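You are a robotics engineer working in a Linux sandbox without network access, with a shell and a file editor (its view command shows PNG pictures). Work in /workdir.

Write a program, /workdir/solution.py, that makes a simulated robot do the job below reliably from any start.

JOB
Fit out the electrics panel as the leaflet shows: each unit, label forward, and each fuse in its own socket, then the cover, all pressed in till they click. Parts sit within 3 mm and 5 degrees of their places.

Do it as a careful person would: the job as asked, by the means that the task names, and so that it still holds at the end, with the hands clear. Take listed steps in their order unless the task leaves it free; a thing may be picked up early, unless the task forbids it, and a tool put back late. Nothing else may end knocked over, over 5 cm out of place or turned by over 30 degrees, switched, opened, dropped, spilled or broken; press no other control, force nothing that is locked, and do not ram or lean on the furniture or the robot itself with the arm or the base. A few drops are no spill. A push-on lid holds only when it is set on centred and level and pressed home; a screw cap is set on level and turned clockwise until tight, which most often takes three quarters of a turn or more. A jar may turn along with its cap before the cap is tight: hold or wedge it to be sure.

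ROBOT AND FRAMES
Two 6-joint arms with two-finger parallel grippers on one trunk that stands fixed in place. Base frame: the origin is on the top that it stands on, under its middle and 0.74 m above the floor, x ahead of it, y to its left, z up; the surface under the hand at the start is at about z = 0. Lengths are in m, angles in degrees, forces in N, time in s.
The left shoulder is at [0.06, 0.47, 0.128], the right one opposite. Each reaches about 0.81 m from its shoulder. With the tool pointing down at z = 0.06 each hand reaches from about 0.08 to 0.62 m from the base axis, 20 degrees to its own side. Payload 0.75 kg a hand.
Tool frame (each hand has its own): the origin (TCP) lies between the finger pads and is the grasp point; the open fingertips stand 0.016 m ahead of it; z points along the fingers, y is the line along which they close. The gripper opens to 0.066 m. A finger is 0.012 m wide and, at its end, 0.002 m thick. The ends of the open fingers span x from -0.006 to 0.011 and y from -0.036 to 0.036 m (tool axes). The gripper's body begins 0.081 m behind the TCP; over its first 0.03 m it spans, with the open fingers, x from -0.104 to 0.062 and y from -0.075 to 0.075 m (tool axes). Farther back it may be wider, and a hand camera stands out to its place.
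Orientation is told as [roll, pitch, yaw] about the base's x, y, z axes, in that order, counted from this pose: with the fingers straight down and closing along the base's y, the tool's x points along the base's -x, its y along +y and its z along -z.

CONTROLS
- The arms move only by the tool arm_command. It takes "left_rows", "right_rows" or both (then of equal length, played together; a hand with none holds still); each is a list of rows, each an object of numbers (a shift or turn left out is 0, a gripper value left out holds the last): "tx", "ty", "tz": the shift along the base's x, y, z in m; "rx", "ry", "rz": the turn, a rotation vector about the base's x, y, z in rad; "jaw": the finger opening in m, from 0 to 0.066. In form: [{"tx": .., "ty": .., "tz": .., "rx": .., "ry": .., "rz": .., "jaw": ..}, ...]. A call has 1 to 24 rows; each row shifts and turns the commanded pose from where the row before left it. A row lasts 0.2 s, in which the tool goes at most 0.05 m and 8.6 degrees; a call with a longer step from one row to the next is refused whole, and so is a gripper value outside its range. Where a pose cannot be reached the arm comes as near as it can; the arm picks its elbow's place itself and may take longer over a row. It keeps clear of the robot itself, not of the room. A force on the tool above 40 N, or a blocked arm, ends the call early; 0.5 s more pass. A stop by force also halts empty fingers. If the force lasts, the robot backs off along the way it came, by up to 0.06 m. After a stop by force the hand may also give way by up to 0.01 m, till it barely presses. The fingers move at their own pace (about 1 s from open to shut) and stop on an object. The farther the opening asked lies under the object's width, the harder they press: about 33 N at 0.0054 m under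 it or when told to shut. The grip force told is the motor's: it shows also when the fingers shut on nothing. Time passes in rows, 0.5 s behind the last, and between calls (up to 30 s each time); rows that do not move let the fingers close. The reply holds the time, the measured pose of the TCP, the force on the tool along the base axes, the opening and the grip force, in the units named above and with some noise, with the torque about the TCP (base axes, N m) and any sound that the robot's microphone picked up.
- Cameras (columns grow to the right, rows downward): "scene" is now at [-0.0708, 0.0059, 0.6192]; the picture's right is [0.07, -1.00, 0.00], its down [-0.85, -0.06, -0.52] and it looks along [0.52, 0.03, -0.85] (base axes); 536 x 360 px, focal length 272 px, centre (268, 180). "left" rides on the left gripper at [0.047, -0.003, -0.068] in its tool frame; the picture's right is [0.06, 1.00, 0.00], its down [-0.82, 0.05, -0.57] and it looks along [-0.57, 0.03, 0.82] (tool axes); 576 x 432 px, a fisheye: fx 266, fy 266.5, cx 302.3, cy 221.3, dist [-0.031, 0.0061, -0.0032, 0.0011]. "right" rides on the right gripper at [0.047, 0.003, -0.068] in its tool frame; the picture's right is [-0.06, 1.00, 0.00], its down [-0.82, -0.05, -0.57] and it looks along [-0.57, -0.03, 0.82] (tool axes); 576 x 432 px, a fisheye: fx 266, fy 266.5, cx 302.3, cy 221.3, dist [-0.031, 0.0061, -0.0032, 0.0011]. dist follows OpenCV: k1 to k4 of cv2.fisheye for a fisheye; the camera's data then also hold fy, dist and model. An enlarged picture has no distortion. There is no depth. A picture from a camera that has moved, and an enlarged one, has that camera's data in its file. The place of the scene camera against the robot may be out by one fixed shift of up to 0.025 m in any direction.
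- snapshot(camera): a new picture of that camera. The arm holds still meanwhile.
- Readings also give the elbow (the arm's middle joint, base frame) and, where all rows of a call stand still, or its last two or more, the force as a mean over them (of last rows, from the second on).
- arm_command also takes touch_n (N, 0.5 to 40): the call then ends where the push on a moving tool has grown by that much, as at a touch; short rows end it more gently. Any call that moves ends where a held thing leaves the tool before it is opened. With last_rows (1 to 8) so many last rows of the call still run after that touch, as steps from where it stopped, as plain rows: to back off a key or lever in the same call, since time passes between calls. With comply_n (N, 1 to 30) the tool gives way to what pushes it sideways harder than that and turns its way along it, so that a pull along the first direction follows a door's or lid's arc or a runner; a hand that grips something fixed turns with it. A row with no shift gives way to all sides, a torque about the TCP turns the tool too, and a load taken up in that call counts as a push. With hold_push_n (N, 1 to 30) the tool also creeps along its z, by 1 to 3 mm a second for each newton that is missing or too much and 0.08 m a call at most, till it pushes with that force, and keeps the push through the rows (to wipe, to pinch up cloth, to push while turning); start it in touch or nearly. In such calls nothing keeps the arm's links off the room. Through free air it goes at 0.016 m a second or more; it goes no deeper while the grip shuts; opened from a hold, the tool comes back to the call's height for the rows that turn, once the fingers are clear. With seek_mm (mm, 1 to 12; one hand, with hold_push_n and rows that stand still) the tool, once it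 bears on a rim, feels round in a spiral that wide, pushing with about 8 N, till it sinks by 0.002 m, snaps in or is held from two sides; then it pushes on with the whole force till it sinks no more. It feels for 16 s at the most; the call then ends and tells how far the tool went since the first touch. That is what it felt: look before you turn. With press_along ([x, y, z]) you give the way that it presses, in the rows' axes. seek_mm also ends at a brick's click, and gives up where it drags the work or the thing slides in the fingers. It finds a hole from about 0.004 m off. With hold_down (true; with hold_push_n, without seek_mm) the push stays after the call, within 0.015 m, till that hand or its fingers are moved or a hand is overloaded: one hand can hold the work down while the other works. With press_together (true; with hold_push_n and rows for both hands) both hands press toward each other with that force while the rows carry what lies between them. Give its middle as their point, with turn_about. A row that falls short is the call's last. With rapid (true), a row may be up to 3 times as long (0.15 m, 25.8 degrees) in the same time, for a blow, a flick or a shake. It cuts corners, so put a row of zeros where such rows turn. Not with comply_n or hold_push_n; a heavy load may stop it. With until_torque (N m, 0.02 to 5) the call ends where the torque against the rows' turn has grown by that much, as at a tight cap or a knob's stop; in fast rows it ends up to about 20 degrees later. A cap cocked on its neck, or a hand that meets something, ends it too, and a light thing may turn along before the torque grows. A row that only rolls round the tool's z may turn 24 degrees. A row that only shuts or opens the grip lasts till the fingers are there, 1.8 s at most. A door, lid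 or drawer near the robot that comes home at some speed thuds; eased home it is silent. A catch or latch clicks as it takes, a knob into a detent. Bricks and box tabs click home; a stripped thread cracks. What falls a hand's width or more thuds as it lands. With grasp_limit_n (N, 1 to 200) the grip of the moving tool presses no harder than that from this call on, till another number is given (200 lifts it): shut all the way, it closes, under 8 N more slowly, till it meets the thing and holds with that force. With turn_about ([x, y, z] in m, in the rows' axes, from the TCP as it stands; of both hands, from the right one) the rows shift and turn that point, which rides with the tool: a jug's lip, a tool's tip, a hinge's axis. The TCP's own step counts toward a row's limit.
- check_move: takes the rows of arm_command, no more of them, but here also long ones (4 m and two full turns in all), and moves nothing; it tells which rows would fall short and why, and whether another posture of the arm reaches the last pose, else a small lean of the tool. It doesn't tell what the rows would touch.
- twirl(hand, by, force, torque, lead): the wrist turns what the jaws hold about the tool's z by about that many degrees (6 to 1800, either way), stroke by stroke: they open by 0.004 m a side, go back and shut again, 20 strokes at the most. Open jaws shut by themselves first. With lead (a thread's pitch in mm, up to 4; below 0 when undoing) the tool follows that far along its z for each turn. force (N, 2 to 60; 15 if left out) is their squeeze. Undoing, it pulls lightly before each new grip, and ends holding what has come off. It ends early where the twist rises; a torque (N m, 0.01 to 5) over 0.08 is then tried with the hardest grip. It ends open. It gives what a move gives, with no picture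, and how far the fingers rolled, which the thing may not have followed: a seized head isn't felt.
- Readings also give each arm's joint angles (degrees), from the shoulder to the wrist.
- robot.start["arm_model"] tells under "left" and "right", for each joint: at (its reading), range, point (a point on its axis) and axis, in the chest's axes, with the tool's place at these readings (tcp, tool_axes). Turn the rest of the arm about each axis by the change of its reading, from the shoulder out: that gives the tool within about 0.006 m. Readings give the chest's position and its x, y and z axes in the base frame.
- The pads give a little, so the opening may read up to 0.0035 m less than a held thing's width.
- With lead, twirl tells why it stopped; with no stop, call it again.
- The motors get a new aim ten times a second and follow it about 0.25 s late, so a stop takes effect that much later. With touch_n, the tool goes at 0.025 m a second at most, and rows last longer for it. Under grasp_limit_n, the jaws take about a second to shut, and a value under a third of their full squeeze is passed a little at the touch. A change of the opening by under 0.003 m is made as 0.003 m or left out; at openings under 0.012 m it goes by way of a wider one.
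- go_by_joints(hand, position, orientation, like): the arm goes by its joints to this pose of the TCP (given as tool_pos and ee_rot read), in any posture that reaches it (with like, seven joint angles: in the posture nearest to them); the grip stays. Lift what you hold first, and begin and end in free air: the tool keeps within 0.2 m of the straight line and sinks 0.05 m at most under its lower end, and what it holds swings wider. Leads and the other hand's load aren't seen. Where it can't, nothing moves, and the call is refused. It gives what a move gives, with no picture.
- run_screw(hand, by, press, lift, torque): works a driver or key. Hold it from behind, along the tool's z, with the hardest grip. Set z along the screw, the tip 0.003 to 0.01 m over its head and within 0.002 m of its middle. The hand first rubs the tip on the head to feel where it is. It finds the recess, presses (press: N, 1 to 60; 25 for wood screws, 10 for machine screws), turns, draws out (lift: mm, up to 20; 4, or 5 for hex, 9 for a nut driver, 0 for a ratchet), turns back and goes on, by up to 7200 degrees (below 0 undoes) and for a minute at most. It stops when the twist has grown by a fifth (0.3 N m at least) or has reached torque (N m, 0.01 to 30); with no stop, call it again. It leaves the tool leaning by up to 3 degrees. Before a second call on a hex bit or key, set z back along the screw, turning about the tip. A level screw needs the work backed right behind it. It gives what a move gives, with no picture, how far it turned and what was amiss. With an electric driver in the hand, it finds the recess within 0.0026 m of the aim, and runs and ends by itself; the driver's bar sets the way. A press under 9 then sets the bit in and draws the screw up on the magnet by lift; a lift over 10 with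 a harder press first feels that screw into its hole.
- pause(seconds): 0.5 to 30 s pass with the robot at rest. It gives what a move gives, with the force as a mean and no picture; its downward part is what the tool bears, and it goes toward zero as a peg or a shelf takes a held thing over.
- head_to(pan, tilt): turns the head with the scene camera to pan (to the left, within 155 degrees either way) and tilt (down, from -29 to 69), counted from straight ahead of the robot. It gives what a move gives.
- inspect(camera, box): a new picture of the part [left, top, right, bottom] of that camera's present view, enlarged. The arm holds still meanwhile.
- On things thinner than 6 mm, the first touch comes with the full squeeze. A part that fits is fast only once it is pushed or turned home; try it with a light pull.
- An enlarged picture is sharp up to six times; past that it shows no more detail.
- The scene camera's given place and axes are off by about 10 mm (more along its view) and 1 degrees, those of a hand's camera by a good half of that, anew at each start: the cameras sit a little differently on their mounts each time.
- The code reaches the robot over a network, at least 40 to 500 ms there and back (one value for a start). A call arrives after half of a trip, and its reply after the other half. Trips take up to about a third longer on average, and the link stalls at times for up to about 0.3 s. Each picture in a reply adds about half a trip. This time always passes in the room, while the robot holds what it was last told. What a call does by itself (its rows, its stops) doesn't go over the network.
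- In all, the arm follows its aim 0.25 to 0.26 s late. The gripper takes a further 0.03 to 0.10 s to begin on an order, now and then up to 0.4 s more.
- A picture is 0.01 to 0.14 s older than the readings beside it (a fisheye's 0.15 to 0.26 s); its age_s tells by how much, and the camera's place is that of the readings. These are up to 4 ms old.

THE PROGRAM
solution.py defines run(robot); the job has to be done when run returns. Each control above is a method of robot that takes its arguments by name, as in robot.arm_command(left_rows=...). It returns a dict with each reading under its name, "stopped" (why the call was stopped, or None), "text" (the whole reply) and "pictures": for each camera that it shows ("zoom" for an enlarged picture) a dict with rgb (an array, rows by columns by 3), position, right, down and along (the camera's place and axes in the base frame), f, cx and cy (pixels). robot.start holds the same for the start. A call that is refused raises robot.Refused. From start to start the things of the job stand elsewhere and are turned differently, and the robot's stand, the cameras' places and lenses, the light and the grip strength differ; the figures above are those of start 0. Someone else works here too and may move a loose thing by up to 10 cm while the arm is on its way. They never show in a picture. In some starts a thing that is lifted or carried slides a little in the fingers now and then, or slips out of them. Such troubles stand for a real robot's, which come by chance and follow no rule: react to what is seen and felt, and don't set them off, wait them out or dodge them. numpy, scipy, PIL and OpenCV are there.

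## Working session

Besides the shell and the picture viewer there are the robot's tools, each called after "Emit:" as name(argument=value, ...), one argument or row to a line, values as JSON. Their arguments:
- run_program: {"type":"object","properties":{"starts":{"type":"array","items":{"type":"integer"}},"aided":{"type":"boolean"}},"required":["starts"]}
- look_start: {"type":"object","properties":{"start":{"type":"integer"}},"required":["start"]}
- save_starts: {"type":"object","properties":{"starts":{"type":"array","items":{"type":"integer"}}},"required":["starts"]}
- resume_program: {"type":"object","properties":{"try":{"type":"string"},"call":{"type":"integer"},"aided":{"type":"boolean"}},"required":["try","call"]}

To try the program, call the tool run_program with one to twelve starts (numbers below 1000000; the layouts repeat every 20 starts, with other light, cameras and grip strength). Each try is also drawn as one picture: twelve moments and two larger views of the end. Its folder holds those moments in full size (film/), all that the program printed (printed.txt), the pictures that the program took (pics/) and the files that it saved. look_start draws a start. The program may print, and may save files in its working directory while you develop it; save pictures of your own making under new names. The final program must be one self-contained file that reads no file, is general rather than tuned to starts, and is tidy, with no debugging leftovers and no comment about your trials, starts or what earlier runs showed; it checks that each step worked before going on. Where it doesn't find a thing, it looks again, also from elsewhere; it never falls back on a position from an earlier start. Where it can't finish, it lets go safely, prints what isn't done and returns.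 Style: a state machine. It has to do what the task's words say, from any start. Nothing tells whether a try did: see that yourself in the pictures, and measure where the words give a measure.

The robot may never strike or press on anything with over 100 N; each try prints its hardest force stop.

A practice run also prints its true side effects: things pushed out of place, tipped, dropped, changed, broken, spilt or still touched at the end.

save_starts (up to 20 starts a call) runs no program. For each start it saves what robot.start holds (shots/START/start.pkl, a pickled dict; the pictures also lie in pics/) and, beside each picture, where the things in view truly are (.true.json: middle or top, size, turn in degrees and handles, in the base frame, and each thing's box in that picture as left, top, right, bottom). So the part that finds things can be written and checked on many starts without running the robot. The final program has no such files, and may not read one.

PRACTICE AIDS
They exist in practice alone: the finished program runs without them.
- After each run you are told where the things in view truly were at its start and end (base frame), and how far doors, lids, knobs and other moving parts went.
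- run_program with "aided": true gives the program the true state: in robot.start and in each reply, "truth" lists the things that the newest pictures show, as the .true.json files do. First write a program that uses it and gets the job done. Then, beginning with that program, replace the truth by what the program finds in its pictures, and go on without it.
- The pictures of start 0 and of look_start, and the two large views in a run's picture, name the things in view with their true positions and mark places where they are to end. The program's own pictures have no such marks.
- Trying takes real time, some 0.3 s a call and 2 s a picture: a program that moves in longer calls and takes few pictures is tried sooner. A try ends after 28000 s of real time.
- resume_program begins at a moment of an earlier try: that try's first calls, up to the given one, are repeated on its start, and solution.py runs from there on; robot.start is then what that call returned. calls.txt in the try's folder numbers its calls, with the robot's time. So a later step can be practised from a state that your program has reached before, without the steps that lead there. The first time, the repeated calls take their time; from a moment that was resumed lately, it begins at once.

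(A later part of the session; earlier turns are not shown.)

```bash
cd /workdir; sed -n 400,700p src/d_vision.py
```

```text
    for k in np.argsort(-scores.max(1))[:30 * count]:
        offset = (np.array(divmod(scores[k].argmax(), shifts))[::-1] - SLACK) * CELL
        T = swing(patch, patch.centre, offset) @ patch.T @ shift(z=distance - near) @ poses[k]
        if not any(alike(part, T, other, 0.3 * part.radius, 17) for other in guesses):
            guesses.append(T)
            if len(guesses) == count:
                break
    return guesses


def firm(bodies):
    """Those of some bodies that a part may lie on: the station and the units in their seats."""
    seats = [HERE] + [part.seat for part in PARTS if part.keyed]
    return [(shape, T) for shape, T in bodies if any(np.array_equal(T, seat) for seat in seats)]


def set_down(part, T, eye, supports):
    """Slides a part along the line of sight to the farthest place where it can lie."""
    ray = unit(apply(T, part.middle) - eye)
    T = shift(*ray * apply(T, part.shape.corners)[:, 2].min() / -ray[2]) @ T
    for _ in range(20):
        sunk = -clearance((part.shape, T), supports, 0)
        if sunk < 0.0015:
            break
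        T = shift(*-ray * sunk) @ T
    return T


def colour_match(part, T, patch, known):
    """How well the colours in and round a part's outline agree with it, from 0 to 1."""
    pixels = pixel_grid(patch, CELL)
    _, which, colour, _ = trace([(part.shape, T)] + known, patch.T[:3, 3], patch.rays(pixels).reshape(-1, 3))
    body, pale = (m[::CELL, ::CELL].ravel() for m in patch.colours)
    inside = which == 0
    rim = cv2.dilate(inside.reshape(pixels.shape[:2]).astype(np.uint8), np.ones((5, 5), np.uint8)).ravel() > inside
    own = inside & (colour == part.colour).all(1)

    def contrast(values, where):
        return values[where].sum() / (where.sum() + 5) - values[rim].sum() / (rim.sum() + 5)

    return 0.6 * contrast(body, own) + 0.4 * contrast(pale, inside & ~own) if part.keyed else contrast(body, own)


def about_middle(part, info):
    """Tells information on the middle of a part in the part's own frame."""
    A = adjoint(shift(*-part.middle))
    return A.T @ info @ A


def distance_known(part, T, eye, tolerance):
    """The information that a part's distance from an eye is known to a tolerance."""
    along = np.r_[unit(apply(inv(T), eye) - part.middle), 0, 0, 0]
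    return about_middle(part, np.outer(along, along) / tolerance ** 2)


def refine(part, T, patch, known, resting=True, play=(20, 12)):
    """Fits a part to a patch from a pose that may be out by play (mm, degrees). The merit counts edges and colours."""
    eye = patch.T[:3, 3]
    for last, reaches in enumerate(((8, 5), (4, 2))):
        T = set_down(part, T, eye, firm(known[1:])) if resting and last else T
        tolerance = (0.003 if last else 0.01) if resting else np.inf
        if part.stands and (not resting or (last and T[2, 2] < 0.9)):
            tolerance = PINNED
        info = about_middle(part, weights(*play)) + distance_known(part, T, eye, tolerance)
        fit = fit_pose([patch], part.shape, T, known, (T, info), reaches, 4.0, part.clear)
        T = fit.T
    level = resting and np.abs(T[2, :3]).max() > 0.999
    fit.merit = fit.score * min(fit.count / 60, 1) + colour_match(part, T, patch, known) + 0.06 * level
    return fit


def fit_flat(part, T, patch, known):
    """Fits a part that lies flat on the side that is lowest at T."""
    up = np.sign(T[2, :3]) * (np.arange(3) == np.abs(T[2, :3]).argmax())
    T = T @ shift(*part.middle) @ pose(rot(np.cross(up, T[2, :3]))) @ shift(*-part.middle)
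    return refine(part, T, patch, known, True, (20, np.where(up, 12, 0.4)))


def fit_standing(part, stand, patch, known):
    """Fits a fuse that stands upright in a holder. Seen edge on, its tilt doesn't show, so this pose is favoured."""
    fit = fit_pose([patch], part.shape, stand, known, (stand, weights((3, 3, 0.1), (0.3, 0.1, 3))), (26, 13, 6, 3))
    fit.merit = 1.2 * (fit.score + colour_match(part, fit.T, patch, known))
    return fit


def nearby(part, T, patch, known):
    """A pose of a part, and that pose slid across a patch to where its edges match best."""
    outline = Outline(patch, part.shape, T, known, 3, part.clear)
    shifts = best_shifts(slide(patch, outline, 40, 2), 2, 3) if len(outline.pixels) > 20 else []
    return [T] + [swing(patch, patch.centre, offset) @ T for _, offset in shifts]


def search_part(part, view, point, known, guesses=(), resting=True, count=12, favour=0.05):
    """Fits of a part near a point in a view, the best first. Those that bear out a guess are favoured."""
    patch = patch_for(part, view, point, known)
    starts = [start for T in guesses for start in nearby(part, T, patch, known)]
    starts += guess_poses(part, patch, point, known, count) if count else []
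    fits = sorted((refine(part, T, patch, known, resting) for T in starts), key=lambda fit: -fit.merit)
    fits += [refine(part, fit.T @ part.flip, patch, known, resting) for fit in fits[:2] if count and not part.clear]
    fits.sort(key=lambda fit: -fit.merit)
    fits += [fit_flat(part, fit.T, patch, known) for fit in fits[:3] if resting and np.abs(fit.T[2, :3]).max() > 0.9]
    fits += [fit_standing(part, T, patch, known) for T in part.stands if np.linalg.norm(apply(T, part.middle) - point) < 0.02]
    return sorted(fits, key=lambda fit: -fit.merit - favour * any(alike(part, fit.T, T, 0.01, 30 if part.clear else 12) for T in guesses))


def fit_offered(part, view, T, known):
    """Fits a part that a hand, not the view's own, holds at about T."""
    patch = patch_for(part, view, apply(T, part.middle), known)
    fits = [refine(part, start, patch, known, False, (2, 0.6)) for start in nearby(part, T, patch, known)]
    return max(fits, key=lambda fit: fit.merit - np.dot((12, 0.02), gap(fit.T, T)))


def upright(part, T):
    """A pose of a resting part. The cover looks much the same upside down, and is taken to be the right way up."""
    return T @ part.flip if part.clear and T[2, 2] < -0.5 else T


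def peaks(part, view, cue):
    """The places where a cue in a view is strongest over an area of a part's size, each after its strength."""
    rays = view.rays(pixel_grid(view, 3))
    places = view.T[:3, 3] + rays * (0.02 - view.T[2, 3]) / rays[..., 2:]
    size = 0.4 * part.radius * view.f / np.linalg.norm(places[len(places) // 2].mean(0) - view.T[:3, 3])
    cue = cv2.GaussianBlur(cue.astype(np.float32), (0, 0), size)[::3, ::3]
    top = (cue >= cv2.dilate(cue, np.ones((5, 5), np.uint8))) & (cue > 0.01)
    return list(zip(cue[top], places[top]))


def at_station(point):
    return -0.32 < point[0] < 0.27 and abs(point[1]) < 0.46


def strongest(part, found):
    """The places of some peaks that lie at the station, the strongest first."""
    chosen = []
    for _, place in sorted(found, key=lambda f: -f[0])[:80]:
        if at_station(place) and all(np.linalg.norm(place - other) > 0.5 * part.radius for other in chosen):
            chosen.append(place)
    return chosen


def hints(part, views, known):
    """Places where a part may lie, judged by its colour. known starts with the fixtures."""
    found = []
    for view in views:
        which = body_map(view, known)[0]
        body, pale = colour_maps(part, view, known)
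        free = np.select([which == 2, (which >= 0) & (which < len(FIXTURES))], [0.15, 1.0])
        if part.keyed:
            edges = cv2.blur(blank_known(edge_maps(view, 2.0, 3), view, known).max(0), (5, 5))
            table = cv2.dilate((which == 0).astype(np.uint8), np.ones((7, 7), np.uint8)) * likeness(tones(GREY), part.colour)
            body = body * (1 - table + 4 * np.maximum(edges - 0.1, 0)) + pale * edges
        found += peaks(part, view, free * body)
    return strongest(part, found)


def difference(view, before, arms):
    """A view whose picture tells how much the scene has changed since an earlier view of the same kind, the arms apart."""
    change = tones(view.smooth) - tones(before.smooth)
    free = cv2.erode((body_map(view, arms)[0] < 0).astype(np.uint8), np.ones((25, 25), np.uint8))
    view = copy.copy(view)
    view.smooth = free * np.linalg.norm(change - np.median(change, (0, 1)), axis=2)
    return view


def changes(part, change):
    """The places where a difference is greatest."""
    return strongest(part, peaks(part, change, np.clip(change.smooth - 0.05, 0, 0.3)))


def find_leaflet(view):
    """The pose of the leaflet, which stands behind the station."""
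    fits = []
    for x, y in itertools.product((0.14, 0.19), (-0.12, 0, 0.12)):
        outline = Outline(view, LEAFLET, shift(x, y), FIXTURES, 3)
        for _, offset in best_shifts(slide(view, outline, 24, 2), 2, 3):
            T = shift(*on_table(view.T[:3, 3], apply(swing(view, outline.pixels.mean(0), offset), (x, y, 0))))
            fit = fit_pose([view], LEAFLET, T, FIXTURES, (T, weights((30, 30, 0.5), (0.1, 2, 5))), (10, 5, 3))
            rim = Outline(view, LEAFLET, fit.T, FIXTURES, 3)
            step = (view.sample((rim.pixels + 2 * rim.normal)[None]) - view.sample((rim.pixels - 2 * rim.normal)[None]))[0]
            paler = (step * unit(rim.sides[:, 1] - rim.sides[:, 0])).sum(1)
            fits.append((fit.score + np.clip(paler / 80, 0, 1).mean(), fit.T))
    return max(fits, key=lambda f: f[0])[1]


def nearest_twin(part, T, like):
    """Of the poses of a part whose body looks as at T, the one that is most like another pose."""
    R = like[:3, :3].T @ T[:3, :3]
    if part.round:
        return T @ spin(2, np.arctan2(R[0, 1] - R[1, 0], R[0, 0] + R[1, 1]))
    turns = part.twins + [twin @ part.flip for twin in part.twins if part.clear]
    return T @ max(turns, key=lambda twin: np.trace(R @ twin[:3, :3]))


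def find_key(part, T, view, known):
    """Which way a unit's key and label point, by where pale pixels show. Gives its pose and how clear that is."""
    patch = patch_for(part, view, apply(T, part.middle), known)
    eye, pixels = patch.T[:3, 3], pixel_grid(patch, 2).reshape(-1, 2)
    rays, seen = patch.rays(pixels), tones(patch.smooth)[::2, ::2].reshape(-1, 3)
    free = trace(known, eye, rays)[0] > np.linalg.norm(apply(T, part.middle) - eye) + part.radius
    fits = [refine(part, T @ twin, patch, known, False) for twin in part.twins] if part.round else []
    poses = [fit.T for fit in fits] or [T @ twin for twin in part.twins]
    hits = [trace([(part.shape, P)], eye, rays) for P in poses]
    body = np.array([(colour == part.colour).all(1) for _, _, colour, _ in hits]) & free
    pale = np.array([which == 0 for _, which, _, _ in hits]) & ~body & free
    if min(pale.all(0).sum(), body.all(0).sum()) < 20:
        return T, 0.0
    dark, light = (np.median(seen[where.all(0)], 0) for where in (body, pale))
    paleness = np.clip(2.2 * (seen - dark) @ (light - dark) / ((light - dark) @ (light - dark)) - 0.65, -0.5, 0.5)
    scores = (pale & body.any(0)) @ paleness
    best = scores.argmax()
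    rivals = [k for k, P in enumerate(poses) if gap(P, poses[best])[1] > 45]
    margins = [(scores[best] - scores[k]) / (((pale[best] & body[k]) | (pale[k] & body[best])).sum() + 15) for k in rivals]
    note("key", part.name, scores, margins, dark, light)
    return poses[best], min(margins, default=0.0)


def read_lettering(part, T, view):
    """Turns the round unit about its axis to suit the word on its top. Gives that pose, or None if unclear."""
    top = shift(z=part.heights[1])
    if angle(T[:3, 2], view.T[:3, 3] - apply(T @ top, np.zeros(3))) > 68:
        return None
    grid = np.mgrid[-120:121, -120:121][::-1].transpose(1, 2, 0) * 0.1 * MM
    face = view.sample(view.project(apply(T @ top, np.dstack([grid, grid[..., 0] * 0])))).sum(2) + 10
    ink = 1 - face / cv2.morphologyEx(face, cv2.MORPH_CLOSE, np.ones((21, 21), np.uint8))
    turns = spin(2, np.arange(720) * 0.5 * DEG)
    u, v = np.round(turns[:, :2, :2] @ LETTERING.T * 10 + 120).astype(int).transpose(1, 0, 2)
    scores = np.max([ink[v + dv, u + du].mean(1) for du in range(-14, 15, 2) for dv in range(-14, 15, 2)], 0)
    best = scores.argmax()
    rival = np.roll(scores, -best)[40:-40].max()
    note("lettering", best / 2, scores[best], rival)
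    return T @ turns[best] if scores[best] - rival > 0.2 * (scores[best] + 0.15) else None


def label_shows(part, T, view, known):
    """Whether the place of a unit's label looks more like paper than the face above and below it: 1, -1, or 0 if unclear."""
    eye, centre, half = view.T[:3, 3], part.label.mean(0), np.ptp(part.label, axis=0) / 2
    across, up = np.mgrid[-0.9:0.91:0.06, -0.8:0.81:0.2].reshape(2, -1)
    levels = []
    for z in (up * half[2], half[2] + 0.0012 * (up + 1.8), -half[2] - 0.0012 * (up + 1.8)):
        points = apply(T, centre + np.c_[0 * z, across * half[1], z])
        pixels = view.project(points)
        free = view.holds(pixels) & (trace(known, eye, unit(points - eye))[0] > np.linalg.norm(points - eye, axis=1))
        paper = tones(view.sample(pixels[None])[0]) @ unit(tones(PAPER) - tones(part.colour))
        levels.append(np.median(paper[free]) if free.mean() > 0.4 else np.nan)
    if angle(-T[:3, 0], eye - apply(T, centre)) > 68:
        return 0
    return int(levels[0] - np.fmax(*levels[1:]) > 0.35) - int(levels[0] - np.min(levels[1:]) < 0.15)


def read_label(part, T, view, known):
    """Turns a unit about its axis to suit where its label shows or is missing. Gives that pose, or None if unclear."""
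    votes = np.array([label_shows(part, T @ twin, view, known) for twin in part.twins])
    note("label", votes)
    return T @ part.twins[votes.argmax()] if (votes == votes.max()).sum() == 1 else None


def lift_shadows(view, colour):
    """A copy of a view in which all that has the hue of a vivid colour is lit up."""
    hue, seen = tones(colour)[:2], (tones(view.smooth) - view.cast)[..., :2]
    view = copy.copy(view)
    if hue @ hue > VIVID:
        along, across = np.moveaxis(seen @ np.array([hue, hue[::-1] * (1, -1)]).T / (hue @ hue), -1, 0)
        own = np.clip((along - 0.4) / 0.35, 0, 1) * np.clip(3 - 5 * np.abs(across) / np.maximum(along, 0.1), 0, 1)
        view.rgb = view.smooth = (view.smooth + 0.55 * own[..., None] * colour).astype(np.float32)
    return view


def fit_held(part, view, known, thorough=False):
    """Fits the part that a view's own hand holds. It may have slid or swung between the fingers, but rarely far."""
    arm, view = view.arm, lift_shadows(view, part.colour) if part.stands else view
    T, A, pinch = arm.tool() @ arm.held, adjoint(arm.held), arm.tool() @ shift(*CONTACT)
    patch = patch_for(part, view, apply(T, part.middle), known)
    small = bool(part.stands)  # The swing of a fuse hardly shows.

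    def fitted(slide, reaches, play):
        start = pinch @ slide @ inv(pinch) @ T
        loose = A.T @ weights((play, 0.7, play), (0.3, 0.03, 0.3) if small else (1.5, 2 * play, 1.5)) @ A
        if small and arm.opening > 0.01:
            loose += distance_known(part, start, view.T[:3, 3], PINNED)
        fit = fit_pose([view], part.shape, start, known, (start, loose), reaches, 4.0, part.clear)
        distance, turned = gap(pinch, fit.T @ inv(T) @ pinch)
        fit.merit = fit.score + colour_match(part, fit.T, patch, known) - (6 * distance + 0.002 * turned) * (3 if small else 1)
        return fit

    slides = [HERE] + [shift(*0.005 * way) for way in (EX, -EX, EZ, -EZ)]
    slides += [turn(EY, a) for a in (-30, -14, 14, 30) if thorough or not small] + [turn(EX, a) for a in (-14, 14) if part.clear]
    if thorough and not small:
        found = [nearest_twin(part, fit.T, T) for fit in search_part(part, view, apply(T, part.middle), known, [], False)[:4]]
        slides += [inv(pinch) @ P @ inv(T) @ pinch for P in found]
    fits = [fitted(HERE, (6, 3), 1)] + [fitted(slide, (28, 14, 7, 3), 5) for slide in slides]
    note("   slid?", [f.merit for f in fits])
    return max(fits, key=lambda fit: fit.merit)
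```

```bash
cd /workdir; sed -n 1,330p src/i_job.py
```

```text
# ---------------------------------------------------------------- the job

State = enum.Enum("State", "SET_UP CHOOSE FIND SEARCH PICK DRAG INSPECT HAND_OVER INSERT CHECK PRESS PUT_DOWN RECOVER FINISH DONE")
SURE, LIKELY = 1.05, 0.65
ATTEMPTS, ATTEMPTS_IN_HAND = 8, 4
FINGERTIP = np.array([3.5, 0, 16]) * MM


class Job:
    """The state machine. Each state is a method of the same name that returns the next state."""

    def __init__(self, robot):
        self.rig, self.room = Rig(robot), []
        self.todo, self.fitted, self.put_off, self.part = list(PARTS), [], [], None
        self.places, self.refuted = {}, []
        self.overview, self.before, self.change = None, None, None
        self.holds, self.failed = [], []
        self.attempts, self.attempts_in_hand, self.presses = 0, 0, 0
        self.calibrated, self.key_known, self.in_socket, self.home = False, False, False, False

    def run(self, state=State.SET_UP):
        while state is not State.DONE:
            note_state(self, state)
            try:
                state = getattr(self, state.name.lower())()
            except (Trouble, self.rig.robot.Refused) as trouble:
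                print(f"{state.name.lower()}: {trouble}")
                note("TROUBLE", trouble)
                self.attempts += 1
                self.attempts_in_hand += 1
                state = State.RECOVER if self.attempts < 2 * ATTEMPTS else State.DONE
        missing = [part.name for part in PARTS if part not in self.fitted]
        print("Not done: " + ", ".join(missing) if missing else "All parts are in.")

    # ---- what is where

    @property
    def holder(self):
        return next((arm for arm in self.rig.arms if arm.part), None)

    def things(self, without=None):
        """The room and the parts in it."""
        return self.room + [(part.shape, T) for part, T in self.places.items() if part is not without]

    def known(self, view, without):
        """All that may show in a view, but for one part."""
        arms = [arm.bodies()[:1] if arm is view.arm else arm.bodies() for arm in self.rig.arms]
        things = self.room + [(part.shape, T) for part, T in self.places.items() if part is not without and not part.clear]
        return things + arms[0] + arms[1]

    # ---- moving

    def travel(self, arm, q, jaw=None):
        other = self.rig.other(arm)
        for margin in (0.018, 0.008):
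            route = find_route(arm, q, self.things() + other.bodies() + other.cargo(), margin)
            if route:
                return arm.follow(route, 0.7 if arm.part else 1.0, jaw)
        raise Trouble(f"no way for the {arm.side} arm")

    def park(self, *arms):
        for arm in arms:
            if np.abs(arm.q - arm.rest).max() > 5 * DEG:
                self.travel(arm, arm.rest)

    def point_camera(self, arm, target, yaw, lean, distance):
        """Brings a hand's camera to a distance from a target. The figures are those for the left hand."""
        side = -arm.chain.sign
        T = hand_pose((0, 0, 0), yaw * side, np.multiply(lean, (side, 1)))
        T[:3, 3] = np.multiply(target, (1, side, 1)) - apply(T @ arm.told_mount, distance * unit((0, -0.28, 1)))
        self.travel(arm, np.clip(arm.posture(T), JOINT_LOW, JOINT_HIGH), OPEN)

    def show(self, arm, costs):
        """Holds the part up in free air, at the best of the poses that these costs rate. True if there is one."""
        hold = self.holds[0]._replace(grip=inv(arm.held))
        T = pose_in_air(self.part, [hold], self.things() + self.rig.other(arm).bodies(), costs)
        if T is not None:
            self.travel(arm, arm.posture(T @ hold.grip))
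        return T is not None

    def withdraw(self, arm, opening):
        """Lets go and draws the fingers back."""
        arm.set_jaw(min(opening, OPEN))
        arm.part = None
        arm.follow(arm.line(arm.tool() @ shift(z=-STANDOFF), 0.012), 0.6)
        arm.engaged = False

    def lift(self, arm):
        arm.follow(arm.line(shift(z=0.045) @ arm.tool(), 0.012), 0.5)
        arm.engaged = False

    # ---- looking

    def calibrate_arm(self, arm):
        looks = (((0, 0.03, 0.04), 0, (0, 0), 0.22), ((0, 0.02, 0.04), -80, (-15, 0), 0.17), ((-0.01, 0, 0.04), 60, (-20, -10), 0.17),
                 ((0, 0, 0.04), -20, (-25, 20), 0.2), ((-0.02, 0.2, 0.02), -100, (0, 0), 0.22))
        sightings = 0
        for look in looks:
            self.point_camera(arm, *look)
            if look is looks[0]:
                self.rig.measure_mount(arm)
            sightings += self.rig.sight(arm.enlarge(WIDE_BOX), arm.bodies()[:1])
        self.park(arm)
        if sightings < 3:
            raise Trouble(f"the {arm.side} camera doesn't find the panel")

    def zoom_on(self, part, point, guesses, cast, arm=None):
        """The best fit of a part in an enlarged picture of a point, from the scene camera or from an arm's."""
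        view = arm.look_at(point, 2.4 * part.radius) if arm else self.rig.scene_view([point])
        view.cast, known = cast, self.known(view, part)
        view.change = self.change if part is self.part and not arm else None
        fit = search_part(part, view, point, known, guesses)[0]
        if np.linalg.norm(apply(fit.T, part.middle) - point) > 0.4 * part.radius:
            fit = search_part(part, view, apply(fit.T, part.middle), known, [fit.T])[0]
        middle = apply(fit.T, part.middle)
        fit.merit = fit.merit - 0.25 * self.doubts(part, middle) if at_station(middle) else 0
        note("zoom", part.name, fit.merit, apply(fit.T, part.middle) / MM)
        note_truth(part, fit.T)
        note_view("zoom", facing(view, apply(fit.T, part.middle), part.radius / 70), [(part.shape, fit.T)], known, part.clear)
        return fit

    def doubts(self, part, point):
        """How often a part was not at a place where it seemed to be."""
        return sum(other is part and np.linalg.norm(point - wrong) < part.radius for other, wrong in self.refuted)

    def try_spots(self, part, spots, cast, arm=None):
        """Fits of a part at places where it may lie, up to the first that is sure."""
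        fits = []
        for point in sorted(spots, key=lambda p: self.doubts(part, p)):
            fits.append(self.zoom_on(part, point, [], cast, arm))
            if fits[-1].merit > SURE:
                break
        return fits

    def adopt(self, part, fits):
        """Takes the best of some fits as a part's place, if it is likely."""
        best = max(fits, key=lambda fit: fit.merit, default=None)
        if best and best.merit > LIKELY:
            self.places[part] = upright(part, best.T)

    def survey(self, parts):
        """Finds loose parts with the scene camera: first where they were last seen, then wherever one may lie."""
        overview = self.overview = self.rig.scene_view(area(-0.24, 0.22, -0.38, 0.38))
        balance(overview, self.known(overview, None)[2:])
        self.change = self.before and difference(overview, self.before, self.rig.bodies())
        tiles = []
        for part in parts:
            last, known = self.places.pop(part, None), self.known(overview, part)
            glances = [(search_part(part, overview, apply(T, part.middle), known, [T], count=0)[0], T)
                       for T in [last] * (last is not None) + part.stands]
            note("overview", part.name, [f.merit for f, _ in glances])
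            if last is not None and part is not self.part and glances[0][0].merit > 0.75 and alike(part, glances[0][0].T, last, 0.006, 20):
                self.places[part] = last
                continue
            fits = [self.zoom_on(part, apply(T, part.middle), [T], overview.cast) for _, T in sorted(glances, key=lambda g: -g[0].merit)[:1]]
            if all(fit.merit < SURE - 0.15 for fit in fits):
                tiles = tiles or [self.rig.scene_view(area(x, x + 0.26, y, y + 0.44)) for x in (-0.28, -0.04) for y in (-0.42, -0.02)]
                for tile in tiles:
                    tile.cast = overview.cast
                spots = hints(part, tiles, known)[:8 if part is self.part else 4]
                if part is self.part and self.change:
                    spots[1:1] = changes(part, self.change)[:3]
                    note("changes", spots[1:4])
                fits += self.try_spots(part, spots, overview.cast)
            self.adopt(part, fits)

    def look_for(self, arm, expected, resting, count=12):
        """The pose of the part near an expected one as an arm's camera sees it, or None."""
        part, point = self.part, apply(expected, self.part.middle)
        view = arm.look_at(point, 1.9 * part.radius)
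        known = self.known(view, part)
        balance(view, known[2:])
        if resting:
            fit = search_part(part, view, point, known, [expected], True, count, 0.2)[0]
            T = upright(part, nearest_twin(part, fit.T, expected))
        else:
            fit = fit_offered(part, view, expected, known)
            T = fit.T
        note("look", arm.side, fit.merit, fit.score, tw(inv(expected) @ T))
        note_truth(part, T)
        note_view("look", view, [(part.shape, T)], known, part.clear)
        return T if fit.merit > (0.55 if resting else 0.42) else None

    def look_closely(self, arm, T):
        """Brings a hand to a standoff from a pose and finds the resting part anew from there."""
        self.park(self.rig.other(arm))
        self.travel(arm, arm.posture(T @ shift(z=-STANDOFF - 0.015)), OPEN)
        seen = self.look_for(arm, self.places[self.part], True)
        if seen is None:
            self.refute(f"the {self.part.name} isn't where it seemed to be")
        self.places[self.part] = seen
        return seen

    def refute(self, reason):
        """Gives up the place where the part seemed to lie."""
        self.refuted.append((self.part, apply(self.places.pop(self.part), self.part.middle)))
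        raise Trouble(reason)

    def measure_hold(self, arm, thorough=False):
        """Finds anew how the part sits between the fingers."""
        part = self.part
        if not gripping(arm.opening, self.holds[0].width):
            raise Trouble(f"the {part.name} has left the fingers")
        T = arm.tool() @ arm.held
        view = arm.look_at(apply(T, part.middle), 1.3 * part.radius)
        fit = fit_held(part, view, self.known(view, part), thorough)
        T = nearest_twin(part, fit.T, T)
        if part.keyed and fit.score > 0.3:
            turned = read_lettering(part, T, view) if part.round else read_label(part, T, view, arm.bodies()[:1])
            if turned is not None:
                T, self.key_known = turned, True
        note("hold", arm.side, fit.score, fit.merit, fit.count, arm.opening / MM, tw(inv(arm.tool()) @ T @ inv(arm.held)))
        note_truth(part, T)
        note_view("hold", view, [(part.shape, T), arm.bodies()[0]], (), part.clear)
        arm.held = inv(arm.tool()) @ T

    def read_key(self, arm):
        """Shows a unit's plug to the scene camera to see which way its key and label point."""
        part, eye = self.part, self.rig.scene_pose[:3, 3]
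        towards = np.einsum("nji,nj->ni", air()[:, :3, :3], unit(eye - air()[:, :3, 3]))
        costs = np.where(towards[:, 2] < -0.5, 6 * (1 + towards[:, 2]), np.inf)
        hand = Shape(fingers(arm.opening).solids + PALM.solids)
        for corner in itertools.product((-0.012, 0.012), (-0.012, 0.012), [0.002]):
            costs[np.isfinite(hand.cast(apply(arm.held, corner), towards @ arm.held[:3, :3].T)[0])] += 4
        for _ in range(4):
            if not self.show(arm, costs):
                break
            self.measure_hold(arm)
            T = arm.tool() @ arm.held
            view = self.rig.scene_view([apply(T, part.middle)])
            known = self.known(view, part)
            fit = fit_offered(part, view, T, known)
            seen, margin = find_key(part, fit.T, view, known)
            note("show", fit.merit, margin, tw(inv(T) @ seen))
            note_truth(part, seen)
            note_view("show", facing(view, apply(T, part.middle), part.radius / 100), [(part.shape, seen)], known)
            if fit.merit > 0.42 and margin > 0.14:
                arm.held = inv(arm.tool()) @ nearest_twin(part, T, seen)
                self.key_known = True
                return
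            costs[towards @ unit(apply(inv(T), eye)) > np.cos(25 * DEG)] = np.inf
        raise Trouble(f"the key of the {part.name} doesn't show")

    def sight_seat(self, arm):
        """Where the part's seat lies by an arm's own readings, from a picture of the panel."""
        view = arm.enlarge(WIDE_BOX)
        others = [(part.shape, T) for part, T in self.places.items() if not part.clear] + arm.bodies()[:1] + arm.cargo()
        fit = place_camera([view], others, weights(3, 1), (14, 8, 4, 2))
        if fit.score < 0.55:
            fit = max(fit, locate(view, others), key=lambda f: f.score)
        note("seat", fit.score, fit.count, tw(inv(self.part.seat) @ view.T @ inv(fit.T) @ self.part.seat))
        if fit.score < 0.42:
            raise Trouble("the panel doesn't show")
        return view.T @ inv(fit.T) @ self.part.seat

    # ---- handling

    def plan(self):
        """Chooses the holds for the part, from where it lies or is held. True if there are any."""
        part, arm = self.part, self.holder
        options = []
        if not arm:
            self.places[part] = shift(z=-clearance((part.shape, self.places[part]), firm(self.things(part)), 0)) @ self.places[part]
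        for twin in part.twins[:1] if part.keyed else part.twins:
            place = arm.tool() @ arm.held @ twin if arm else self.places[part] @ twin
            present = arm and Hold(arm, inv(arm.held @ twin), self.holds[0].width)
            cost, holds = plan_holds(self.rig, part, place, present, self.things(part), self.failed)
            options.append((cost + gap(place, part.seat)[1] / 120, holds, twin))
        _, holds, twin = min(options, key=lambda option: option[0])
        if not holds:
            return False
        self.holds = holds
        if arm:
            arm.held = arm.held @ twin
        else:
            self.places[part] = self.places[part] @ twin
        return True

    def fingertip_pose(self, point, way):
        """The arm and the pose that suit best to set the shut fingertips on a point and move them by a way."""
        poses = np.array([hand_pose(point, yaw, lean) @ shift(*-FINGERTIP)
                          for yaw in range(0, 360, 15) for lean in ((0, 0), (15, 0), (-15, 0), (0, 15), (0, -15))])
        options = []
        for arm in self.rig.arms:
            costs = reach_costs(arm, [poses, poses @ shift(z=-STANDOFF), shift(*way) @ poses], 15) + lean_costs(poses, 25, 50)
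            costs += np.abs(arm.posture(poses) - arm.q).mean(1)
            options += [(cost + max(crowding(arm, P, [0], self.things(self.part)) for P in (T, shift(*way) @ T)), arm, T)
                        for cost, T in zip(costs, poses) if cost < costs.min() + 3]
        cost, arm, T = min(options, key=lambda option: option[0], default=(np.inf, None, None))
        return (arm, T) if np.isfinite(cost) else (None, None)

    def grasp(self, hold, T, resting):
        """From the standoff, brings a hand onto the part at T and shuts it. Gives the part's pose in the hand."""
        arm, grip, width = hold
        self.failed.append(hold)
        arm.engaged = True
        arm.follow(arm.line(T @ grip @ shift(z=-0.032)), jaw=max(wide_enough(width), 0.04))
        seen = self.look_for(arm, T, resting, 0)
        if seen is None or not alike(self.part, seen, T, 0.008, 12):
            raise Trouble(f"the {self.part.name} isn't where it was")
        if gap(arm.tool(), seen @ grip)[1] > 1.5:
            arm.follow(arm.line(seen @ grip @ shift(z=-0.026)))
        sweep = [(fingers(opening), seen @ grip) for opening in (width, wide_enough(width))]
        arm.set_jaw(just_free(width) if room_for(sweep, self.things(self.part), 0.003) < 0.003 else wide_enough(width))
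        flat = resting and self.part.stands and abs(seen[2, 1]) > 0.9
        if arm.creep(CONTACT, apply(seen @ grip, CONTACT) - 0.002 * EZ * bool(flat)) > 0.004:
            raise Trouble(f"something is in the way of the {arm.side} hand")
        arm.relax()
        arm.set_jaw(0)
        note("grasp", arm.side, arm.opening / MM, width / MM, tw(inv(seen @ grip) @ arm.tool()))
        if not gripping(arm.opening, width):
            raise Trouble(f"the fingers missed the {self.part.name}")
        self.failed.pop()
        held = inv(arm.tool()) @ seen
        return shift(y=-apply(held, apply(grip, CONTACT))[1]) @ held

    def align(self, arm):
        """Brings the part to just over its socket. Gives its seat by the arm's readings, or None if the part has slid."""
        part, planned = self.part, arm.held
        self.travel(arm, arm.posture(part.seat @ shift(z=part.travel + HOVER) @ inv(arm.held)))
        for height in (0.01, 0.018, 0.01, None):
            self.measure_hold(arm)
            if not alike(part, arm.held, planned, 0.005, 6, strict=True):
                return None
            seat = self.sight_seat(arm)
            note("align", tw(inv(seat) @ arm.tool() @ arm.held))
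            distance, turned = gap(arm.tool() @ arm.held, seat @ shift(z=part.travel))
            if height is None or (distance < 0.023 and turned < 1.3):
```

```bash
cd /workdir; sed -n 330,600p src/i_job.py
```

```text
            if height is None or (distance < 0.023 and turned < 1.3):
                return seat
            arm.follow(arm.line(seat @ shift(z=part.travel + height) @ inv(arm.held)), 0.6)

    # ---- states

    def set_up(self):
        rig = self.rig
        for arm in rig.arms:
            arm.follow([arm.rest])
        if not any(rig.find_station(tilt) for tilt in (50, 56, 44)):
            raise Trouble("the panel isn't in sight")
        self.room = FIXTURES + [WALL, (LEAFLET, find_leaflet(rig.scene))] + [(shape, rig.base) for shape in TRUNK]
        note("leaflet", tw(self.room[-4][1]))
        for arm in rig.arms:
            self.calibrate_arm(arm)
        self.room[-len(TRUNK):] = [(shape, rig.base) for shape in TRUNK]
        self.calibrated = True
        return State.CHOOSE

    def choose(self):
        if self.part and self.part not in self.fitted + self.put_off:
            self.put_off.append(self.part)
            self.todo.insert(max(len(self.todo) - 1, 0), self.part)
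        if not self.todo or (self.todo[0].clear and any(part.stands and part not in self.fitted for part in PARTS)):
            return State.FINISH
        self.part, self.attempts, self.failed, self.in_socket = self.todo.pop(0), 0, [], False
        return State.FIND

    def find(self):
        self.park(*self.rig.arms)
        self.survey([self.part] + self.todo)
        return State.PICK if self.part in self.places else State.SEARCH

    def search(self):
        """Looks over the whole station with the hands' cameras."""
        fits = []
        for arm in self.rig.arms:
            for target, yaw in (((-0.08, 0.1, 0), -60), ((0.09, 0.1, 0), -60), ((0.06, 0.3, 0), -30), ((-0.1, 0.3, 0), -60)):
                if all(fit.merit < SURE for fit in fits):
                    self.point_camera(arm, target, yaw, (0, 0), 0.27)
                    view = arm.enlarge(WIDE_BOX)
                    balance(view, self.known(view, self.part)[2:])
                    fits += self.try_spots(self.part, hints(self.part, [view], self.known(view, self.part))[:3], view.cast, arm)
            self.park(arm)
        self.adopt(self.part, fits)
        if self.part not in self.places:
            self.attempts += ATTEMPTS // 3
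            raise Trouble(f"the {self.part.name} isn't in sight")
        return State.PICK

    def pick(self):
        part = self.part
        for _ in range(3):
            if not self.plan():
                return State.DRAG
            arm, grip, _ = self.holds[0]
            expected = self.places[part]
            if alike(part, self.look_closely(arm, expected @ grip), expected, 0.008, 8):
                break
        arm.held = self.grasp(self.holds[0], self.places[part], True)
        arm.part, self.key_known, self.attempts_in_hand = part, not part.keyed, 0
        self.refuted, self.before = [], self.overview
        del self.places[part]
        self.lift(arm)
        return State.INSPECT

    def drag(self):
        """Slides a part that can't be taken where it lies to a freer spot, with the shut fingertips on its top."""
        part, place, obstacles = self.part, self.places[self.part], self.things(self.part)
        ways = ways_out(part, place, obstacles)
        way = next((way for way in ways[:8] if plan_holds(self.rig, part, shift(*way) @ place, None, obstacles, [])[1]), ways[0])
        arm, T = self.fingertip_pose(top_of(part, place), way)
        if not arm:
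            self.refute(f"the {part.name} is out of reach")
        top = top_of(part, self.look_closely(arm, T))
        note("drag", arm.side, top / MM, way / MM)
        arm.set_jaw(0)
        arm.engaged = True
        arm.follow(arm.line(pose(T[:3, :3], top + 0.014 * EZ) @ shift(*-FINGERTIP)), 0.6)
        arm.creep(FINGERTIP, top - 0.001 * EZ)
        arm.wipe(way)
        note("   dragged", (apply(arm.tool(), FINGERTIP) - top) / MM, arm.force)
        self.withdraw(arm, 0)
        self.attempts += 1
        return State.RECOVER

    def inspect(self):
        arm = self.holder
        self.park(self.rig.other(arm))
        if self.attempts_in_hand:
            self.show(arm, 3 * (1 - air()[:, 2, 2]))
        self.measure_hold(arm, self.attempts_in_hand > 0)
        if not self.key_known:
            self.read_key(arm)
        if not self.plan():
            raise Trouble(f"no way to bring the {self.part.name} to its socket")
        return State.INSERT if len(self.holds) == 1 else State.HAND_OVER

    def hand_over(self):
        part, (giver, grip, width), hold = self.part, *self.holds[:2]
        taker = hold.arm
        self.park(taker)
        meeting = pose_in_air(part, self.holds[:2], self.things())
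        if meeting is None:
            raise Trouble("the hands can't meet")
        self.travel(giver, giver.posture(meeting @ grip))
        self.measure_hold(giver)
        if not alike(part, giver.held, inv(grip), 0.003, 5, strict=True):
            self.attempts += 1
            return State.INSPECT if self.attempts < ATTEMPTS else State.RECOVER
        expected = giver.tool() @ giver.held
        self.travel(taker, taker.posture(expected @ hold.grip @ shift(z=-STANDOFF - 0.015)), OPEN)
        seen = self.look_for(taker, expected, False)
        if seen is None:
            self.failed.append(hold)
            raise Trouble(f"the {taker.side} camera doesn't find the {part.name}")
        taker.held = self.grasp(hold, seen, False)
        taker.part, taker.engaged, giver.part, giver.engaged = part, False, None, True
        self.holds = self.holds[1:]
        self.withdraw(giver, width + 0.02)
        self.park(giver)
        return State.INSPECT

    def insert(self):
        part, arm, width = self.part, self.holder, self.holds[0].width
        self.park(self.rig.other(arm))
        seat = self.align(arm)
        if seat is None:
            raise Trouble(f"the {part.name} has slid in the fingers")
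        self.rig.clicked, self.presses, arm.engaged = False, 0, True
        foot = arm.held[:3, 3]

        def entered(share):
            x, y, z = apply(arm.tool(), arm.held[:3, 3]) - seat[:3, 3]
            return z < share * part.travel and np.hypot(x, y) < 0.005

        if arm.creep(foot, apply(seat, EZ * (part.travel + 0.002))) > 0.007 and part.clear:
            arm.held = arm.held @ part.flip
            raise Trouble(f"the {part.name} is held up by the fuses: its closed side is down")
        if not part.stands and arm.creep(foot, apply(seat, EZ * (part.travel - 0.004))) < 0.002:
            arm.push(foot)
        if not self.rig.clicked:
            arm.seek()
        if not self.rig.clicked and entered(0.87):
            arm.push(foot)
        note("   in?", self.rig.clicked, tw(inv(seat) @ arm.tool() @ arm.held))
        note_scene(self.rig, part.seat[:3, 3])
        note_truth(part, arm.tool() @ arm.held)
        if not self.rig.clicked and entered(0.6):
            # The part may as well have slid up between the fingers.
            self.measure_hold(arm)
            seat = self.sight_seat(arm)
            note("   seen in?", tw(inv(seat) @ arm.tool() @ arm.held))
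        if not self.rig.clicked and not entered(0.6):
            self.key_known = not part.keyed
            raise Trouble(f"the {part.name} missed its socket")
        self.in_socket, self.home, self.places[part] = True, self.rig.clicked, part.seat
        openings = [width + extra for extra in (0.02, 0.015, 0.011)
                    if clearance((fingers(width + extra), part.seat @ inv(arm.held)), self.things(part), 0.003) >= 0.003]
        self.withdraw(arm, max(openings + [just_free(width)]))
        return State.CHECK

    def check(self):
        part = self.part
        self.park(*self.rig.arms)
        view = self.rig.scene_view(np.add(area(-0.06, 0.06, -0.11, 0.11), 0.04 * EZ))
        view.T = place_camera([view], self.known(view, None)[len(FIXTURES):], weights(3, 0.3), (8, 4, 2)).T
        known, prior = self.known(view, part), (part.seat, weights((0.5, 0.5, 8), 2))
        fit = max((fit_pose([view], part.shape, part.seat @ shift(z=z), known, prior, (6, 3, 2), 3.0, part.clear)
                   for z in np.arange(0, part.travel + 0.002, 0.003)), key=lambda fit: fit.score)
        note("check", part.name, fit.score, fit.count, tw(inv(part.seat) @ fit.T))
        note_truth(part, fit.T)
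        note_view("check", view, [(part.shape, fit.T)], FIXTURES)
        distance, turned = gap(fit.T, part.seat)
        if self.home and fit.score > 0.2 and distance < 0.0025 and turned < 5:
            self.fitted.append(part)
            return State.CHOOSE
        if self.presses < 2 and turned < 10:
            return State.PRESS
        self.in_socket = False
        raise Trouble(f"the {part.name} doesn't sit right")

    def press(self):
        """Pushes a part that stands in its socket home with the shut fingertips."""
        part, top = self.part, EZ * self.part.shape.high[2]
        self.presses += 1
        arm, T = self.fingertip_pose(apply(part.seat, top), part.travel * EZ)
        if not arm:
            raise Trouble(f"no way to press the {part.name}")
        self.travel(arm, arm.posture(shift(z=part.travel + 0.015) @ T), OPEN)
        goal = apply(self.sight_seat(arm), top)
        arm.set_jaw(0)
        self.rig.clicked, arm.engaged = False, True
        arm.creep(FINGERTIP, goal + EZ * 0.004)
        arm.push(FINGERTIP)
        note("   pressed to", (apply(arm.tool(), FINGERTIP) - goal) / MM)
        self.home = self.rig.clicked or apply(arm.tool(), FINGERTIP)[2] < goal[2] + 0.0025
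        self.withdraw(arm, 0)
        return State.CHECK

    def put_down(self):
        """Lays the held part on a free spot of the board."""
        part, arm = self.part, self.holder
        obstacles, grip = self.things() + self.rig.other(arm).bodies(), inv(arm.held)
        sides = [turn(EX, 90 * k) for k in range(4)] + [turn(EY, 90), turn(EY, -90)]
        poses = np.array([shift(x, y, (BOARD_TOP + 1.5) * MM - apply(side, part.shape.corners - part.middle)[:, 2].min())
                          @ turn(EZ, yaw) @ side @ shift(*-part.middle) for side in sides for yaw in range(0, 360, 30)
                          for x in np.arange(-0.09, 0.1, 0.03) for y in np.arange(-0.25, 0.26, 0.025) if abs(y) > 0.14])
        costs = reach_costs(arm, [poses @ grip, poses @ grip @ shift(z=-STANDOFF)], 15) + lean_costs(poses @ grip, 40, 85)
        for T in poses[np.argsort(costs)[:np.isfinite(costs).sum()]]:
            if clearance((part.shape, T), obstacles[2:], 0.015) >= 0.015 and np.isfinite(crowding(arm, T @ grip, [OPEN], obstacles)):
                self.travel(arm, arm.posture(shift(z=0.04) @ T @ grip))
                arm.engaged = True
                arm.creep(apply(arm.held, part.middle), apply(T, part.middle), 0.002)
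                arm.relax()
                self.places[part] = T
                break
        else:
            self.park(self.rig.other(arm))
            self.travel(arm, arm.posture(hand_pose((-0.05, -0.22 * arm.chain.sign, 0.09))))
        self.withdraw(arm, wide_enough(self.holds[0].width))
        return State.RECOVER

    def recover(self):
        """Gets the hands clear, and takes up the work at the step that suits how things stand."""
        if self.holder and (self.holder.engaged and self.rig.clicked and gap(self.holder.cargo()[0][1], self.part.seat)[0] < 0.008):
            self.in_socket, self.home, self.places[self.part] = True, True, self.part.seat
        for arm in sorted(self.rig.arms, key=lambda arm: bool(arm.part)):
            if arm.part and (self.in_socket or not gripping(arm.opening, self.holds[0].width)):
                arm.part = None
            if arm.engaged:
                arm.relax()
                self.lift(arm) if arm.part else self.withdraw(arm, max(arm.opening + 0.01, 0.013))
        if not self.calibrated:
            return State.SET_UP if self.attempts < 3 else State.DONE
        if self.holder:
            return State.INSPECT if self.attempts < ATTEMPTS and self.attempts_in_hand < ATTEMPTS_IN_HAND else State.PUT_DOWN
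        if self.attempts >= ATTEMPTS or self.part in self.fitted:
            return State.CHOOSE
        return State.CHECK if self.in_socket else State.FIND

    def finish(self):
        self.park(*self.rig.arms)
        return State.DONE


def run(robot):
    Job(robot).run()
```

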